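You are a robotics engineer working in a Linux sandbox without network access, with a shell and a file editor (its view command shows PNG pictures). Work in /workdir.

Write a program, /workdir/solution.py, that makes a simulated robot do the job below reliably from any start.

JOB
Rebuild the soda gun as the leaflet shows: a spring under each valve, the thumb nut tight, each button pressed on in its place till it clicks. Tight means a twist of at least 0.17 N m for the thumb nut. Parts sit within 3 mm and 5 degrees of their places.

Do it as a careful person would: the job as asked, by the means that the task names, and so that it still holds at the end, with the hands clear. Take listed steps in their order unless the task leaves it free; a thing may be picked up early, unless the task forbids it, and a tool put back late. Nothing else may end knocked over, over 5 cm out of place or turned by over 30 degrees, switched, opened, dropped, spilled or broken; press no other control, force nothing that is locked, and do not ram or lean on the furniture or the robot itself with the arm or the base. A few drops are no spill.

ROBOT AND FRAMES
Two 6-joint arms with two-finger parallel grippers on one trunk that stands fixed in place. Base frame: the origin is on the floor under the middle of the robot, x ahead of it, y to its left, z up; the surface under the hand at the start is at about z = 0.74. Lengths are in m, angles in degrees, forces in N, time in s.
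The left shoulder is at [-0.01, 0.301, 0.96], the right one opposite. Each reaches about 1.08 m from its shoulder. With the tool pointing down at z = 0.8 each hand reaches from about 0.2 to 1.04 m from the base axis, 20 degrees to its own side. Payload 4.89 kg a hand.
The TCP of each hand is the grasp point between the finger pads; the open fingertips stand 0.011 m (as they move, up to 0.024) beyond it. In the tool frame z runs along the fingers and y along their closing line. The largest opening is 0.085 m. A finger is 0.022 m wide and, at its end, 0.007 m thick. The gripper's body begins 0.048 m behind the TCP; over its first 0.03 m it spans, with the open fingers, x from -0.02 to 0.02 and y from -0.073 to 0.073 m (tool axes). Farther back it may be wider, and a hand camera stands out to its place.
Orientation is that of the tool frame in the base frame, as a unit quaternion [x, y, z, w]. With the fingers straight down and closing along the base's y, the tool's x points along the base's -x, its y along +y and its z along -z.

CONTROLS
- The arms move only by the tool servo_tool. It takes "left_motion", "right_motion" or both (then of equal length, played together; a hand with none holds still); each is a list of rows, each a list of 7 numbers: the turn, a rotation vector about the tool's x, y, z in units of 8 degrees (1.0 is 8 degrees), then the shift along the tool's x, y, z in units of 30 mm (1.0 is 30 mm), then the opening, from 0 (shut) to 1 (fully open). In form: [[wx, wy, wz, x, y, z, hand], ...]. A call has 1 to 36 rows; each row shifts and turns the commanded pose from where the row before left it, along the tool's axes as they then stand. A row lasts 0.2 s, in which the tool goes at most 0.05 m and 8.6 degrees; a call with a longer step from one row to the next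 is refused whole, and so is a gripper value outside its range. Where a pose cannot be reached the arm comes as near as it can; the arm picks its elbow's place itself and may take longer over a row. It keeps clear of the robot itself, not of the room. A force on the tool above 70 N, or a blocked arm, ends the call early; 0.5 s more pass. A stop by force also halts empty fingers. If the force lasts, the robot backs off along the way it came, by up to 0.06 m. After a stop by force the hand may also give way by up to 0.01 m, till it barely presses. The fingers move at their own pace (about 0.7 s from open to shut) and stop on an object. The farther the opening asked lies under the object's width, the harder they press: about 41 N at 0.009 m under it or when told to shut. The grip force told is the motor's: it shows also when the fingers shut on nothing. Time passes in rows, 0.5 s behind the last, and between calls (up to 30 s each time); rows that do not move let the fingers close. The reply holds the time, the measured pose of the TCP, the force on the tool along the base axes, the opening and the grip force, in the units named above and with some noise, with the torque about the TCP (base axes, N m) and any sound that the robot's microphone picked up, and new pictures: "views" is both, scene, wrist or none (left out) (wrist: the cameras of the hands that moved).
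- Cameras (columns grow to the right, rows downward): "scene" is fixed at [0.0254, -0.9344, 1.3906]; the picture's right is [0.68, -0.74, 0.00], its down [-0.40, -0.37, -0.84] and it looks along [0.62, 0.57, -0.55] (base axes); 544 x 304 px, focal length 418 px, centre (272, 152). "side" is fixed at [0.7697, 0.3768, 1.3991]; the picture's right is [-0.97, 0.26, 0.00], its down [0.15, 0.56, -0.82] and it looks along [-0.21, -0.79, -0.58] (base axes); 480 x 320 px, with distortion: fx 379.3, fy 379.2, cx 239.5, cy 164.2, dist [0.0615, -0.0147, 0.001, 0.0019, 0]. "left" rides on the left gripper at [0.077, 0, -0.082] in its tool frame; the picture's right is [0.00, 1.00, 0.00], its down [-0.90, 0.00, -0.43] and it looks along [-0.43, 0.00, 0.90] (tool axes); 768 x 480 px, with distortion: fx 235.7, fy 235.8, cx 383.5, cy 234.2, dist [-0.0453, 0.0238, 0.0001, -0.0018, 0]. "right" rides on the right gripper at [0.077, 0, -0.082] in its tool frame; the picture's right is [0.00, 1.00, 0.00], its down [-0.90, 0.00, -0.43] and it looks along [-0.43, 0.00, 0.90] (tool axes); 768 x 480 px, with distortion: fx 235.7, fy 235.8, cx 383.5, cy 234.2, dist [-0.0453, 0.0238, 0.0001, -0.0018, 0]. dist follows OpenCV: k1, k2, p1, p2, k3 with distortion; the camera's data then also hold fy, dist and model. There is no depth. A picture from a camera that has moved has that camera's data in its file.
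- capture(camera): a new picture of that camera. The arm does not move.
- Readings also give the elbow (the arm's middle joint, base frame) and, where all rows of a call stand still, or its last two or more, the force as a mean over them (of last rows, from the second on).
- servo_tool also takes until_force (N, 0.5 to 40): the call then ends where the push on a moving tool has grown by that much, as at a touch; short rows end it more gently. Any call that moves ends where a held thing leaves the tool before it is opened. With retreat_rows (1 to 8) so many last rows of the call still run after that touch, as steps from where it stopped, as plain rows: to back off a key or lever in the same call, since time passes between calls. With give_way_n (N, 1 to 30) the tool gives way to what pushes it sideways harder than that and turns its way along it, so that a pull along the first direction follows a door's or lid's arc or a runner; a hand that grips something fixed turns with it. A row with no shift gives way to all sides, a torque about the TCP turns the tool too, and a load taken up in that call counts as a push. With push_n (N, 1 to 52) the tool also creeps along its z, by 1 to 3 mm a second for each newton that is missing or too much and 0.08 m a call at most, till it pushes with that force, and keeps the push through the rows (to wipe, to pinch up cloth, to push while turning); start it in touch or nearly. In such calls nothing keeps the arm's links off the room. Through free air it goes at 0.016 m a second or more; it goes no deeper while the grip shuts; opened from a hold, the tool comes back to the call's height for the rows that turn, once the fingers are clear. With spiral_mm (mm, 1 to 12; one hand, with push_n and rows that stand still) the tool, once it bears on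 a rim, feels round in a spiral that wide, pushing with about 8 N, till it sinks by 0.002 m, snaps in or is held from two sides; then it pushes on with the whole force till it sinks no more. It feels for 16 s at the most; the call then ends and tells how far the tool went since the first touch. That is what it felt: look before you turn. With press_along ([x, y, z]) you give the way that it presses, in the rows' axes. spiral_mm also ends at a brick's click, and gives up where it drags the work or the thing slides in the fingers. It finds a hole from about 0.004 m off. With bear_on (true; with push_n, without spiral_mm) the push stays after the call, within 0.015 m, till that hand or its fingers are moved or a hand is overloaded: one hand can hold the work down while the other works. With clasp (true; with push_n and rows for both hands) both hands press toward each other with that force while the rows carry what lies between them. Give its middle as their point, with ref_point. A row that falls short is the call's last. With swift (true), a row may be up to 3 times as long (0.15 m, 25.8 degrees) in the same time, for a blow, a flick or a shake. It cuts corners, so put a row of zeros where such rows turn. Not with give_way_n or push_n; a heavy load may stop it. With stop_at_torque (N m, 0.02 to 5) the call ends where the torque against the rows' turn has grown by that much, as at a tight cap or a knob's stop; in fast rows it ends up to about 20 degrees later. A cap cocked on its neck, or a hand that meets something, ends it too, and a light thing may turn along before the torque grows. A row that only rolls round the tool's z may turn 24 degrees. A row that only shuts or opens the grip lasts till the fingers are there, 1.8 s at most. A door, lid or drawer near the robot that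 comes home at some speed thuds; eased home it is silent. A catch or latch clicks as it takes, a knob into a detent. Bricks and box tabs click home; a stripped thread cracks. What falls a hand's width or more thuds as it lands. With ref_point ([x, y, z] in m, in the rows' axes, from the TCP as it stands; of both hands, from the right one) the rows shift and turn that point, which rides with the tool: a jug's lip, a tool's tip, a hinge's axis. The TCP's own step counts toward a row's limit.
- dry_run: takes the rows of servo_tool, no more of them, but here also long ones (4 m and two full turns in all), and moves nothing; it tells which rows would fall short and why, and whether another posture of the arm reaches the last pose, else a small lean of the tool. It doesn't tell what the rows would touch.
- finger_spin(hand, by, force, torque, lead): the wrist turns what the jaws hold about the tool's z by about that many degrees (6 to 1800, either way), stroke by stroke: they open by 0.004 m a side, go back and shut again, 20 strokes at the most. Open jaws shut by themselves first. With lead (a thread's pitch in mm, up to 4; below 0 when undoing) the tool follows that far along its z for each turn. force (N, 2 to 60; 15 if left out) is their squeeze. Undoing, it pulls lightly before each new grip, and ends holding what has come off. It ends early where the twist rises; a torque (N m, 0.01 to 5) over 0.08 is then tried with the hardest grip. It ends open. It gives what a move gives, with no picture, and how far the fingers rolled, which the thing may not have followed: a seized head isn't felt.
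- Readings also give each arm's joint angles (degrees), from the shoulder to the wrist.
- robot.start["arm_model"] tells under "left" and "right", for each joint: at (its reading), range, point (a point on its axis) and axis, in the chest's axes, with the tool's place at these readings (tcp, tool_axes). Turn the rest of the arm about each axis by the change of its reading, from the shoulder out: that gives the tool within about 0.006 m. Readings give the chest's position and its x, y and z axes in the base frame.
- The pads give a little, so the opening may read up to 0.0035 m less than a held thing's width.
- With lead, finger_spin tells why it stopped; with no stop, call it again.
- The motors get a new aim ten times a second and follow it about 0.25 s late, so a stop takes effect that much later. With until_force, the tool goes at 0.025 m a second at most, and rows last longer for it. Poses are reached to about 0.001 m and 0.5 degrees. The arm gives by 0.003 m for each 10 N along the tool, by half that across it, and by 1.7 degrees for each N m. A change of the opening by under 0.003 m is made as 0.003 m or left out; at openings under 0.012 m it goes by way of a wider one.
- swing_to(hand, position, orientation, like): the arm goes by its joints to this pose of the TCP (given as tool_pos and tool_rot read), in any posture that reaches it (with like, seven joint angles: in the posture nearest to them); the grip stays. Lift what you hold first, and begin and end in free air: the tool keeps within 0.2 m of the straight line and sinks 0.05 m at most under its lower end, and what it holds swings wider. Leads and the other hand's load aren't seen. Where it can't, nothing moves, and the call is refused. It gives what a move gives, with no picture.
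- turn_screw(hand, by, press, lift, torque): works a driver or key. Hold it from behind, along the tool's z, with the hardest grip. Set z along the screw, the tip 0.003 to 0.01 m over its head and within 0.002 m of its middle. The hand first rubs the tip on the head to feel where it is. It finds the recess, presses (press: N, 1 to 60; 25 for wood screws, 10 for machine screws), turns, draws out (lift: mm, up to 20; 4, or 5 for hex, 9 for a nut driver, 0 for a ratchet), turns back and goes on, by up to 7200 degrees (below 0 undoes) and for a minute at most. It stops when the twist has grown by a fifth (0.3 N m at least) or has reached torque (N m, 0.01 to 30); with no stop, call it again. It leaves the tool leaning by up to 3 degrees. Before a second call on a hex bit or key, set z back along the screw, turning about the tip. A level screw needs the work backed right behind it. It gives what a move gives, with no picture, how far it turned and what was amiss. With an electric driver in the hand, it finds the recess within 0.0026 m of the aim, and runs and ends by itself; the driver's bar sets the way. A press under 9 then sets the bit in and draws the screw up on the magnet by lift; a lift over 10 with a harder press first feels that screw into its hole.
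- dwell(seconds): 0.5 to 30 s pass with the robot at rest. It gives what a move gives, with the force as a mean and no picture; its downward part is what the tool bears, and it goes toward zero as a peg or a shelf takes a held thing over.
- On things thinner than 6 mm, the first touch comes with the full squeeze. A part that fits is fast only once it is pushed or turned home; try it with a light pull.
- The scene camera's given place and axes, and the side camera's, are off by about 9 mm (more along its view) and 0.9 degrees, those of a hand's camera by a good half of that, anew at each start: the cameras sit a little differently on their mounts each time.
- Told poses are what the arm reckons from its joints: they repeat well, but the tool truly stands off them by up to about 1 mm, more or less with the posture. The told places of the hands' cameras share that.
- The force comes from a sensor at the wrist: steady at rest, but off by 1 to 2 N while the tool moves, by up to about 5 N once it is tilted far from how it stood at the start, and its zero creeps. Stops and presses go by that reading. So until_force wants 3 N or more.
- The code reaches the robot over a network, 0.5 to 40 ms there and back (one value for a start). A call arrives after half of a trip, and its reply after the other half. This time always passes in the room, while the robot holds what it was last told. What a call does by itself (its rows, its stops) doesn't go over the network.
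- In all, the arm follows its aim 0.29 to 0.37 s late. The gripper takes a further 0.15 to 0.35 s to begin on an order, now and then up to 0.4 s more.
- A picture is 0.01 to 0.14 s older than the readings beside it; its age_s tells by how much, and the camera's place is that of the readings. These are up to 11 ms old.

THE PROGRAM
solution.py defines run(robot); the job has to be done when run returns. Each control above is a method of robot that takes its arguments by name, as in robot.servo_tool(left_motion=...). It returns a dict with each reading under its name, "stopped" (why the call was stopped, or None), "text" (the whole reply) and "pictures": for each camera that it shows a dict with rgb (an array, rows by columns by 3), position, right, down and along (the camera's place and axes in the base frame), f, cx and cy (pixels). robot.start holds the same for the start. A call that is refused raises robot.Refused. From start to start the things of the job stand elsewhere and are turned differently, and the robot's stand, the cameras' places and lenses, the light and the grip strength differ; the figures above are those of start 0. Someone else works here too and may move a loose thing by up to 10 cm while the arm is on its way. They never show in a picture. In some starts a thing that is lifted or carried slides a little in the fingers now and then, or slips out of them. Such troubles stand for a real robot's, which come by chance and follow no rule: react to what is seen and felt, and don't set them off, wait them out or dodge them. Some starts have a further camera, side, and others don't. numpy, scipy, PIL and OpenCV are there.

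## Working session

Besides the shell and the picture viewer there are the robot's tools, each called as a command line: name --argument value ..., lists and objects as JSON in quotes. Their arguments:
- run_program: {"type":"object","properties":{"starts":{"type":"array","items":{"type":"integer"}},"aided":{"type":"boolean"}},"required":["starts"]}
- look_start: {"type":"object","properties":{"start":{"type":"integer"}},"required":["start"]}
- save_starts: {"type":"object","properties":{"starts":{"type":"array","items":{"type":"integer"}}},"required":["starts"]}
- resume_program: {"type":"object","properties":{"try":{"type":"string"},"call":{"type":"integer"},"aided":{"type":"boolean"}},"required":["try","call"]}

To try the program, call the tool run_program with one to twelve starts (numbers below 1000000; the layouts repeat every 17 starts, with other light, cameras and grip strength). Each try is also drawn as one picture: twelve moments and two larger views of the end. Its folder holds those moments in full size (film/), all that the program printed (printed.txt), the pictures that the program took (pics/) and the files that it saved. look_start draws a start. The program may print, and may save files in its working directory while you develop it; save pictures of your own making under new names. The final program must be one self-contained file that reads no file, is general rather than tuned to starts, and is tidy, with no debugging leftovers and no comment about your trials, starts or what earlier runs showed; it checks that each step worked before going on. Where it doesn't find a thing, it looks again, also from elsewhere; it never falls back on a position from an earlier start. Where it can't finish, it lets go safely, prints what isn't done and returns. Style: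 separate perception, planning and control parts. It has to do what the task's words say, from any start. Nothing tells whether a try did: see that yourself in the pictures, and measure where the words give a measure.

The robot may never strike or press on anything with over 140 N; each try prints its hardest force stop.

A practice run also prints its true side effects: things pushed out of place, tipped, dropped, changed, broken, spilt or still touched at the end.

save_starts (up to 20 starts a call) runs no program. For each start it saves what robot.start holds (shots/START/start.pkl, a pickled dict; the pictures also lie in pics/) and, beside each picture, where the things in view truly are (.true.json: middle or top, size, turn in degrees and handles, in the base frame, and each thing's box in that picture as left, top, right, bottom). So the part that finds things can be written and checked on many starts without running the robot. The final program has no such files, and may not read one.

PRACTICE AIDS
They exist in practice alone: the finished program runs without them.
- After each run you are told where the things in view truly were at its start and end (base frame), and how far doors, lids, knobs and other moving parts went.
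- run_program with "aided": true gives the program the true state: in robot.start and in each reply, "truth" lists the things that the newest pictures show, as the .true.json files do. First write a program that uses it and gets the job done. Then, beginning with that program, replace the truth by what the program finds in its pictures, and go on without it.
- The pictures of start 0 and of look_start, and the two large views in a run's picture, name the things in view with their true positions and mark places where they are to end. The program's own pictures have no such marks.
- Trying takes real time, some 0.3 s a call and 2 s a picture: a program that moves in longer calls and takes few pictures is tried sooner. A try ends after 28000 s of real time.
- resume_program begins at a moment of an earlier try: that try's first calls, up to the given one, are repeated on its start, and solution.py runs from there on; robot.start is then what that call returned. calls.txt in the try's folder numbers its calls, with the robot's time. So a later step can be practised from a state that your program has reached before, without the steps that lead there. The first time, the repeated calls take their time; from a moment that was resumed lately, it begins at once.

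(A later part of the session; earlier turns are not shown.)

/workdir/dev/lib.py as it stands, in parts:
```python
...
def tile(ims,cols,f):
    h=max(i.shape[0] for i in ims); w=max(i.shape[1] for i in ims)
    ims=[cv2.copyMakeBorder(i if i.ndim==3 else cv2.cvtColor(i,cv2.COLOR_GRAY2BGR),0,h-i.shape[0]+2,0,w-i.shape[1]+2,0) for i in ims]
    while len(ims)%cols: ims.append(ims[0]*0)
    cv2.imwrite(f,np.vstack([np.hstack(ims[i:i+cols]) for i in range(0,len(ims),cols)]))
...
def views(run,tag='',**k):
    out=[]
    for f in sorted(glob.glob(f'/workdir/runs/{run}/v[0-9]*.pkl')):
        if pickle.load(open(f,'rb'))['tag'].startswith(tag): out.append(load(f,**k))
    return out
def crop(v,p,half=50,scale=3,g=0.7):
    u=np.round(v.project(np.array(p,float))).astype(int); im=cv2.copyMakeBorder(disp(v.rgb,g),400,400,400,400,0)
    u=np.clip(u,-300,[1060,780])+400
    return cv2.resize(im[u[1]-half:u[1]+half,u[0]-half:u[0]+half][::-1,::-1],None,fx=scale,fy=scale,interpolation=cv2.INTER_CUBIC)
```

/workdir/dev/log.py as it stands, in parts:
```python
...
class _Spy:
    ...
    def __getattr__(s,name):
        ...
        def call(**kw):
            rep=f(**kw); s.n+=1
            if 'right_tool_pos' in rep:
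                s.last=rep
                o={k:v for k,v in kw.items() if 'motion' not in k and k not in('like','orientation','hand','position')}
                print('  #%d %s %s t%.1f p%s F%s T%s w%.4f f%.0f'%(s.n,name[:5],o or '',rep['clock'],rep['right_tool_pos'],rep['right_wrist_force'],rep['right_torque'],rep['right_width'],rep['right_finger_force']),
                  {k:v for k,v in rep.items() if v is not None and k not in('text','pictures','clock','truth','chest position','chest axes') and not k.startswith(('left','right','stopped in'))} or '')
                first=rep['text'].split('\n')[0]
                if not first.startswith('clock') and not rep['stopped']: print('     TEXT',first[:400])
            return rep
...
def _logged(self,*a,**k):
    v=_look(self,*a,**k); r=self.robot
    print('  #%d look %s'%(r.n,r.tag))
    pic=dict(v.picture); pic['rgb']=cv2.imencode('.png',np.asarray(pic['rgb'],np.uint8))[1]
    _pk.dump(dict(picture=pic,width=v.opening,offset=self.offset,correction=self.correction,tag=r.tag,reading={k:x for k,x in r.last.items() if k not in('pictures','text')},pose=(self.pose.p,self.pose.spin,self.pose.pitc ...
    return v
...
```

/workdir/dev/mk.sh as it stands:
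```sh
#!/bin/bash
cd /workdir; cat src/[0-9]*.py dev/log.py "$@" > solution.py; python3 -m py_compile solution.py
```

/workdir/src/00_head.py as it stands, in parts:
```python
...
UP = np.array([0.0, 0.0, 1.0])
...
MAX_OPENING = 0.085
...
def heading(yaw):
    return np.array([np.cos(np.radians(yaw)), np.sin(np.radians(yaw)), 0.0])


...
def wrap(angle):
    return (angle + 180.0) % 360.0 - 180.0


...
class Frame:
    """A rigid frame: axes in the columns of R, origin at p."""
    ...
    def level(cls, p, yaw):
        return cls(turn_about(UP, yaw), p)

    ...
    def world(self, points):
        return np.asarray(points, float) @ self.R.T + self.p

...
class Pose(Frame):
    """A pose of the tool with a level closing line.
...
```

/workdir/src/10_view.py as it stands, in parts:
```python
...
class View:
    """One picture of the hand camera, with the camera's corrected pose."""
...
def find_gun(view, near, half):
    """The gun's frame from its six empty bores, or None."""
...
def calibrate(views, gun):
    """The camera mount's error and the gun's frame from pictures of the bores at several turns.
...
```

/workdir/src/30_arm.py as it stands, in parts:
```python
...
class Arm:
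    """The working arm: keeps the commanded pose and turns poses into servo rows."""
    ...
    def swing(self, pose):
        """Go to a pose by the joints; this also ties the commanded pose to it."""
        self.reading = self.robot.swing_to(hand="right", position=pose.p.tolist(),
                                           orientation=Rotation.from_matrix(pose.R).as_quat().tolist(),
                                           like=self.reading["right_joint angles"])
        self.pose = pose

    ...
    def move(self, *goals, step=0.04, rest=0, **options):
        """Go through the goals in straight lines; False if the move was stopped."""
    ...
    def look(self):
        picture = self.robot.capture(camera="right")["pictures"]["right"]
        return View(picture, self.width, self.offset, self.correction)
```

resume_program --try "009_start3" --call 232

```text
start 3: the program ran to its end; ended at 834 s after 182 calls; force stops 0; side effects: none; picture: runs/012_start3/film.png
truly, at the start (base frame, m): valve spring middle [0.574, -0.05, 0.748], turned -26.0 degrees; valve spool middle [0.767, -0.406, 0.754], turned -161.0 degrees; valve spring middle [0.788, -0.343, 0.748], turned 113.0 degrees; valve spool middle [0.481, -0.059, 0.754], turned 46.0 degrees; valve spring middle [0.655, -0.068, 0.748], turned 14.0 degrees; valve spool middle [0.602, -0.318, 0.754], turned -68.0 degrees; valve spring middle [0.439, -0.293, 0.748], turned -68.0 degrees; valve spool middle [0.723, -0.543, 0.754], turned 27.0 degrees; valve spring middle [0.407, -0.208, 0.748], turned -64.0 degrees; valve spool middle [0.396, -0.259, 0.754], turned 138.0 degrees; valve spring middle [0.569, -0.459, 0.748], turned -74.0 degrees; valve spool middle [0.776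, -0.219, 0.754], turned 112.0 degrees; button plate middle [0.698, -0.15, 0.756], turned 7.0 degrees; thumb nut middle [0.759, -0.451, 0.748], turned 54.0 degrees; white push button middle [0.513, -0.426, 0.747], turned 53.0 degrees; yellow push button middle [0.459, -0.405, 0.747], turned -6.0 degrees
truly, at the end (base frame, m): valve spool middle [0.677, -0.269, 0.827], turned -160.0 degrees; valve spool middle [0.705, -0.269, 0.827], turned 49.0 degrees; valve spool middle [0.705, -0.243, 0.827], turned -67.0 degrees; valve spool middle [0.677, -0.295, 0.827], turned 30.0 degrees; valve spool middle [0.705, -0.295, 0.827], turned 137.0 degrees; valve spool middle [0.677, -0.243, 0.827], turned 111.0 degrees; button plate middle [0.691, -0.285, 0.828], turned -90.0 degrees; thumb nut middle [0.69, -0.33, 0.839], turned 28.0 degrees; white push button middle [0.705, -0.243, 0.838], turned -28.0 degrees; yellow push button middle [0.705, -0.269, 0.838], turned -97.0 degrees; red push button middle [0.705, -0.295, 0.838], turned 100.0 degrees; blue push button middle [0.677, -0.243, 0.838], turned 159.0 degrees; green push button middle [0.677, -0.269, 0.838], turned -7.0 degrees; orange push button middle [0.677, -0.295, 0.838], turned -169.0 degrees; soda gun middle [0.69, -0.355, 0.794], turned -90.0 degrees; valve holder middle [0.54, -0.265, 0.746], turned -90.0 degrees
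rce': 4} t810.4 p[0.6762, -0.2436, 0.8703] F[0.3, 0.5, 1.3] T[-0.08, 0.02, 0.01] w0.0000 f22 {'stopped': "stopped in row 7 (right hand): the force on the tool changed by as much as was asked; the commanded pose now lies on the row's line, as far along as the tool got"}
  #166 servo  t811.7 p[0.6762, -0.2436, 0.8704] F[0.4, 0.5, 1.3] T[-0.09, 0.04, 0.01] w0.0000 f23 
touch top [ 0.0002 -0.0006 -0.0086]
  #167 servo  t813.2 p[0.6762, -0.2436, 0.8702] F[0.4, 0.6, 3.6] T[-0.11, 0.04, 0.01] w0.0000 f22 
PRESS -0.0088 -0.0099 [0.25, 0.43, 3.22] []
  #168 servo  t814.6 p[0.6763, -0.2435, 0.8701] F[0.1, 0.5, 5.5] T[-0.11, 0.04, 0.01] w0.0000 f22 
PRESS -0.0089 -0.0111 [0.07, 0.4, 5.56] []
  #169 servo  t816.1 p[0.6765, -0.2435, 0.87] F[-0.3, 0.2, 7.7] T[-0.07, 0.03, 0.01] w0.0000 f22 
PRESS -0.009 -0.0123 [-0.26, 0.37, 7.68] []
  #170 servo  t817.5 p[0.6763, -0.2439, 0.8698] F[-0.1, 1.4, 9.5] T[-0.09, 0.01, 0.02] w0.0000 f22 
PRESS -0.0092 -0.0135 [0.0, 1.4, 9.53] []
  #171 servo  t819.0 p[0.6764, -0.2439, 0.8688] F[-1.9, 0.0, 12.2] T[-0.08, 0.1, 0.01] w0.0000 f22 {'heard': 'snap'}
PRESS -0.0102 -0.0147 [-1.77, 0.23, 11.48] []
  #172 servo  t820.5 p[0.6764, -0.2439, 0.8687] F[-2.5, -0.1, 14.1] T[-0.1, 0.11, 0.01] w0.0000 f22 
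PRESS -0.0103 -0.0159 [-2.54, -0.03, 14.1] []
  #173 servo  t822.0 p[0.6764, -0.2438, 0.8687] F[-3.3, -0.2, 16.5] T[-0.11, 0.11, 0.01] w0.0000 f22 
PRESS -0.0103 -0.0171 [-3.22, -0.21, 16.41] []
  #174 servo  t823.4 p[0.6764, -0.2438, 0.8686] F[-4.0, -0.3, 18.6] T[-0.11, 0.11, 0.01] w0.0000 f22 
PRESS -0.0104 -0.0183 [-3.82, -0.32, 18.67] []
  #175 servo  t824.9 p[0.6765, -0.2438, 0.8686] F[-4.5, -0.6, 20.9] T[-0.11, 0.13, 0.01] w0.0000 f22 
PRESS -0.0104 -0.0195 [-4.38, -0.49, 20.8] []
  #176 servo  t826.3 p[0.6765, -0.2438, 0.8686] F[-5.0, -0.4, 22.9] T[-0.14, 0.16, 0.01] w0.0000 f22 
PRESS -0.0104 -0.0207 [-4.99, -0.59, 23.03] []
  #177 servo  t827.8 p[0.6766, -0.2438, 0.8685] F[-5.4, -1.1, 27.4] T[-0.03, 0.15, 0.01] w0.0000 f22 
PRESS -0.0105 -0.0219 [-5.28, -0.65, 27.07] []
  #178 servo  t829.3 p[0.6764, -0.2438, 0.8685] F[-3.1, -1.0, 28.8] T[-0.02, 0.07, 0.01] w0.0000 f22 
PRESS -0.0105 -0.0231 [-3.35, -0.9, 28.86] []
  #179 servo  t830.7 p[0.6765, -0.2439, 0.8688] F[-0.8, 1.5, 12.6] T[-0.02, 0.0, 0.01] w0.0000 f22 
  #180 servo  t832.0 p[0.6762, -0.2442, 0.8939] F[0.6, -0.1, 0.4] T[0.01, 0.07, -0.01] w0.0000 f26 
  #181 servo  t833.7 p[0.6915, -0.3401, 0.9041] F[0.1, 0.4, 0.3] T[-0.06, 0.03, 0.0] w0.0000 f26 
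  #182 look done button 5
```

```bash
cd /workdir; grep -E "====|touch |PRESS|spiral|heard" runs/012_start3/printed.txt | cut -c1-230 | sed 's/, 0.*\[\]$/&/' | awk '/PRESS/{printf "%s/%s ", $2,$(NF-1); next}{print "\n"$0}' | grep -v '^$'; cat > dev/t2.py <<'E'
exec(open('/workdir/dev/lib.py').read())
ims=[]
for tag in('pre','held','done','set'):
  for v in views('012_start3',tag):
    p=v.tool.world([0,0,0.03 if tag!='pre' else 0.07]) if 'done' not in v.tag else [0.69,-0.268,0.84]
    ims.append(crop(v,p,70,1.5))
tile(ims,6,'/tmp/a.png')
E
python3 dev/t2.py
```

```text
===== 0
touch [ 0.     -0.0001 -0.0086]
-0.0087/3.49] -0.0088/5.83] -0.0088/7.89] 
  #13 servo  t571.7 p[0.7046, -0.2951, 0.8621] F[-1.8, -0.4, 9.9] T[0.0, 0.02, 0.0] w0.0159 f32 {'heard': 'snap'}
-0.0099/9.88] -0.0099/11.81] -0.0099/13.98] -0.0099/16.09] -0.0099/18.26] -0.0099/22.36] -0.0099/24.54] -0.0099/26.62] -0.0105/27.6] -0.0121/27.18] -0.0129/27.26] -0.0142/26.67] -0.0157/26.89] 
===== 1
touch [ 0.0003 -0.0003 -0.0085]
touch top [ 0.0002 -0.0005 -0.0088]
-0.0089/4.82] -0.009/6.86] 
  #49 servo  t624.6 p[0.7048, -0.2692, 0.8688] F[0.4, 1.4, 9.0] T[0.02, 0.09, 0.01] w0.0000 f22 {'heard': 'snap'}
-0.0102/9.03] -0.0102/11.02] -0.0103/13.11] -0.0103/15.38] -0.0104/16.75] -0.0104/19.3] -0.0104/21.37] -0.0105/25.21] -0.0105/27.47] -0.0105/29.63] 
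===== 2
touch [-0.0004 -0.0003 -0.0087]
-0.0088/3.44] -0.0089/5.86] -0.0089/7.8] 
  #74 servo  t663.5 p[0.7057, -0.2428, 0.8619] F[-2.6, 0.5, 10.3] T[-0.13, 0.15, 0.01] w0.0157 f32 {'heard': 'snap'}
-0.0101/10.38] -0.0102/12.41] -0.0102/14.52] -0.0102/16.7] -0.0102/18.8] -0.0102/22.77] -0.0103/25.02] -0.0103/27.21] -0.0111/27.77] -0.0127/26.9] -0.0137/26.92] -0.0151/27.14] -0.0155/27.39] 
===== 3
touch [ 0.0006 -0.0007 -0.0003]
  #100 servo {'push_n': 4, 'spiral_mm': 4} t709.8 p[0.6776, -0.2962, 0.8629] F[-0.6, 0.8, 1.6] T[-0.04, 0.0, -0.01] w0.0157 f31 {'stopped': 'stopped in row 2 (right hand): it sank and bears again, or is held from two sides; the co
spiral [ 0.0011  0.0008 -0.0091]
touch top [ 0.0009 -0.0005 -0.0089]
-0.009/4.85] -0.0091/6.94] 
  #112 servo  t725.0 p[0.6771, -0.2953, 0.8689] F[-0.4, -1.3, 9.3] T[-0.12, 0.13, 0.01] w0.0000 f22 {'heard': 'snap'}
-0.0101/9.32] -0.0101/11.42] -0.0101/13.56] -0.0102/15.8] -0.0102/17.87] -0.0103/20.03] -0.0103/24.08] -0.0104/26.42] -0.0104/28.75] 
===== 4
touch [-0.0005  0.     -0.0095]
-0.0096/5.66] -0.0097/7.79] -0.01/9.97] 
  #136 servo  t762.4 p[0.6772, -0.2697, 0.861] F[-3.7, 1.9, 10.6] T[0.03, 0.14, 0.0] w0.0159 f32 {'heard': 'snap'}
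-0.011/10.61] -0.011/12.88] -0.011/14.67] -0.011/18.65] -0.011/21.65] -0.011/23.45] -0.0111/26.09] -0.0112/27.51] -0.0122/27.39] -0.0125/29.39] 
===== 5
touch [ 0.0001 -0.0005 -0.0092]
touch top [ 0.0002 -0.0006 -0.0086]
-0.0088/3.22] -0.0089/5.56] -0.009/7.68] -0.0092/9.53] 
  #171 servo  t819.0 p[0.6764, -0.2439, 0.8688] F[-1.9, 0.0, 12.2] T[-0.08, 0.1, 0.01] w0.0000 f22 {'heard': 'snap'}
-0.0102/11.48] -0.0103/14.1] -0.0103/16.41] -0.0104/18.67] -0.0104/20.8] -0.0104/23.03] -0.0105/27.07] -0.0105/28.86] 
```

View /tmp/a.png

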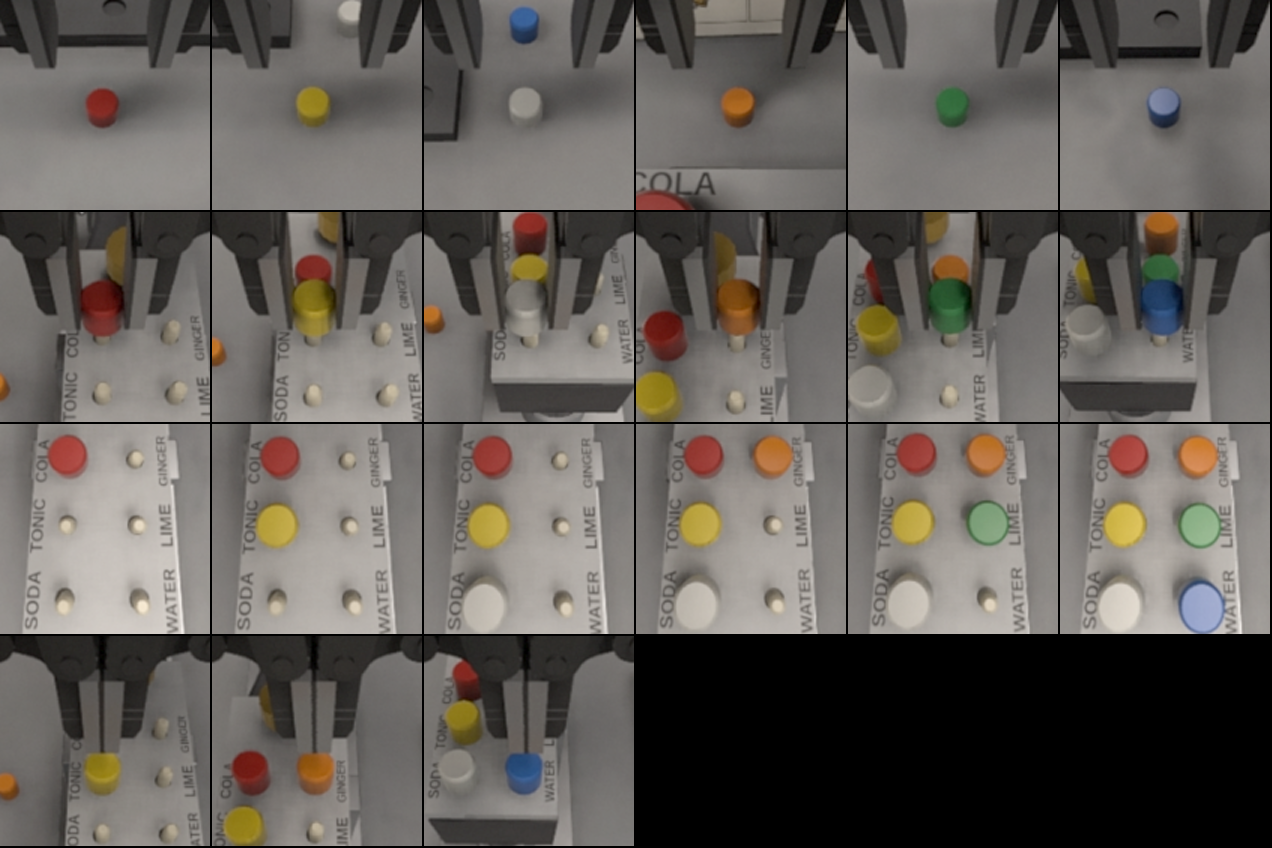

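```bash
cd /workdir; python3 - <<'E'
s=open('dev/log.py').read()
s=s.replace("rep=f(**kw); s.n+=1","rep=f(**kw); s.n+=1; s.truth=rep.get('truth')")
s=s.replace("tag=r.tag,","tag=r.tag,truth=r.truth,")
open('dev/log.py','w').write(s)
E
cat > dev/e10.py <<'E'
def run(robot):
    robot=_Spy(robot); arm=Arm(robot)
    robot.swing_to(hand='left',position=[0.40,0.42,1.15],orientation=[0,1,0,0],like=robot.start['left_joint angles'])
    arm.swing(Pose([0.72,-0.28,1.08],0,-12)); arm.move(rest=2)
    robot.tag='over'; v=arm.look()
    arm.offset=v.tool.p-arm.position; v=View(v.picture,v.opening,arm.offset,arm.correction)
    gun=find_gun(v,(0.75,-0.28),0.25); print('gun',gun.p,gun.yaw)
    if abs(wrap(gun.yaw+90))>90: print('FLIPPED'); gun=Frame.level(gun.p,gun.yaw+180)
    for p in ([0.80,0.05,1.08],[0.80,-0.55,1.08]):
        arm.move(Pose(p,0,-12),rest=2); robot.tag='wide'; arm.look()
    vs=[];es=[]
    arm.move(Pose([gun.p[0],gun.p[1],1.04],0))
    for spin,ahead,side,h in((0,0.07,0,0.12),(-90,0.0,0,0.09),(-90,0.06,-0.05,0.05),(0,0.0,0.0,0.07),(90,0.06,0.05,0.05),(90,0.0,0,0.09)):
        arm.move(Pose(gun.p+heading(spin)*ahead+heading(spin+90)*side+UP*h,spin),rest=2)
        robot.tag='cal'; v=arm.look(); vs.append(v); es.append(v.tool.p+arm.offset-arm.position)
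    arm.offset=np.mean(es,0)
    vs=[View(v.picture,v.opening,arm.offset,arm.correction) for v in vs]
    arm.opening=0; spot=gun.p
    arm.move(Pose(spot+UP*0.06,0),Pose(spot+UP*0.032,0),rest=2)
    arm.move(Pose(spot+UP*0.016,0),step=0.002,until_force=4); arm.move(rest=3)
    top=arm.position[2]-0.0241
    arm.move(Pose(spot+UP*0.09,0)); arm.opening=MAX_OPENING
    gun=Frame.level([*gun.p[:2],top],gun.yaw)
    arm.correction,gun,res=calibrate(vs,gun)
    _pk.dump((arm.offset,arm.correction,gun.p,gun.yaw),open('cal.pkl','wb'))
    for dx,ys in((0.06,(0.22,0,-0.25)),(-0.12,(-0.25,0,0.22)),(-0.30,(0.22,0,-0.25))):
        for dy in ys:
            arm.move(Pose([gun.p[0]+dx,gun.p[1]+dy,0.915],0),rest=2); robot.tag='survey'; arm.look()
    print('\n'*40); print('cal',np.degrees(arm.correction[:3]),arm.correction[3:]*1000,gun.p,gun.yaw,res)
E
dev/mk.sh dev/e10.py
```

```text
(no output)
```

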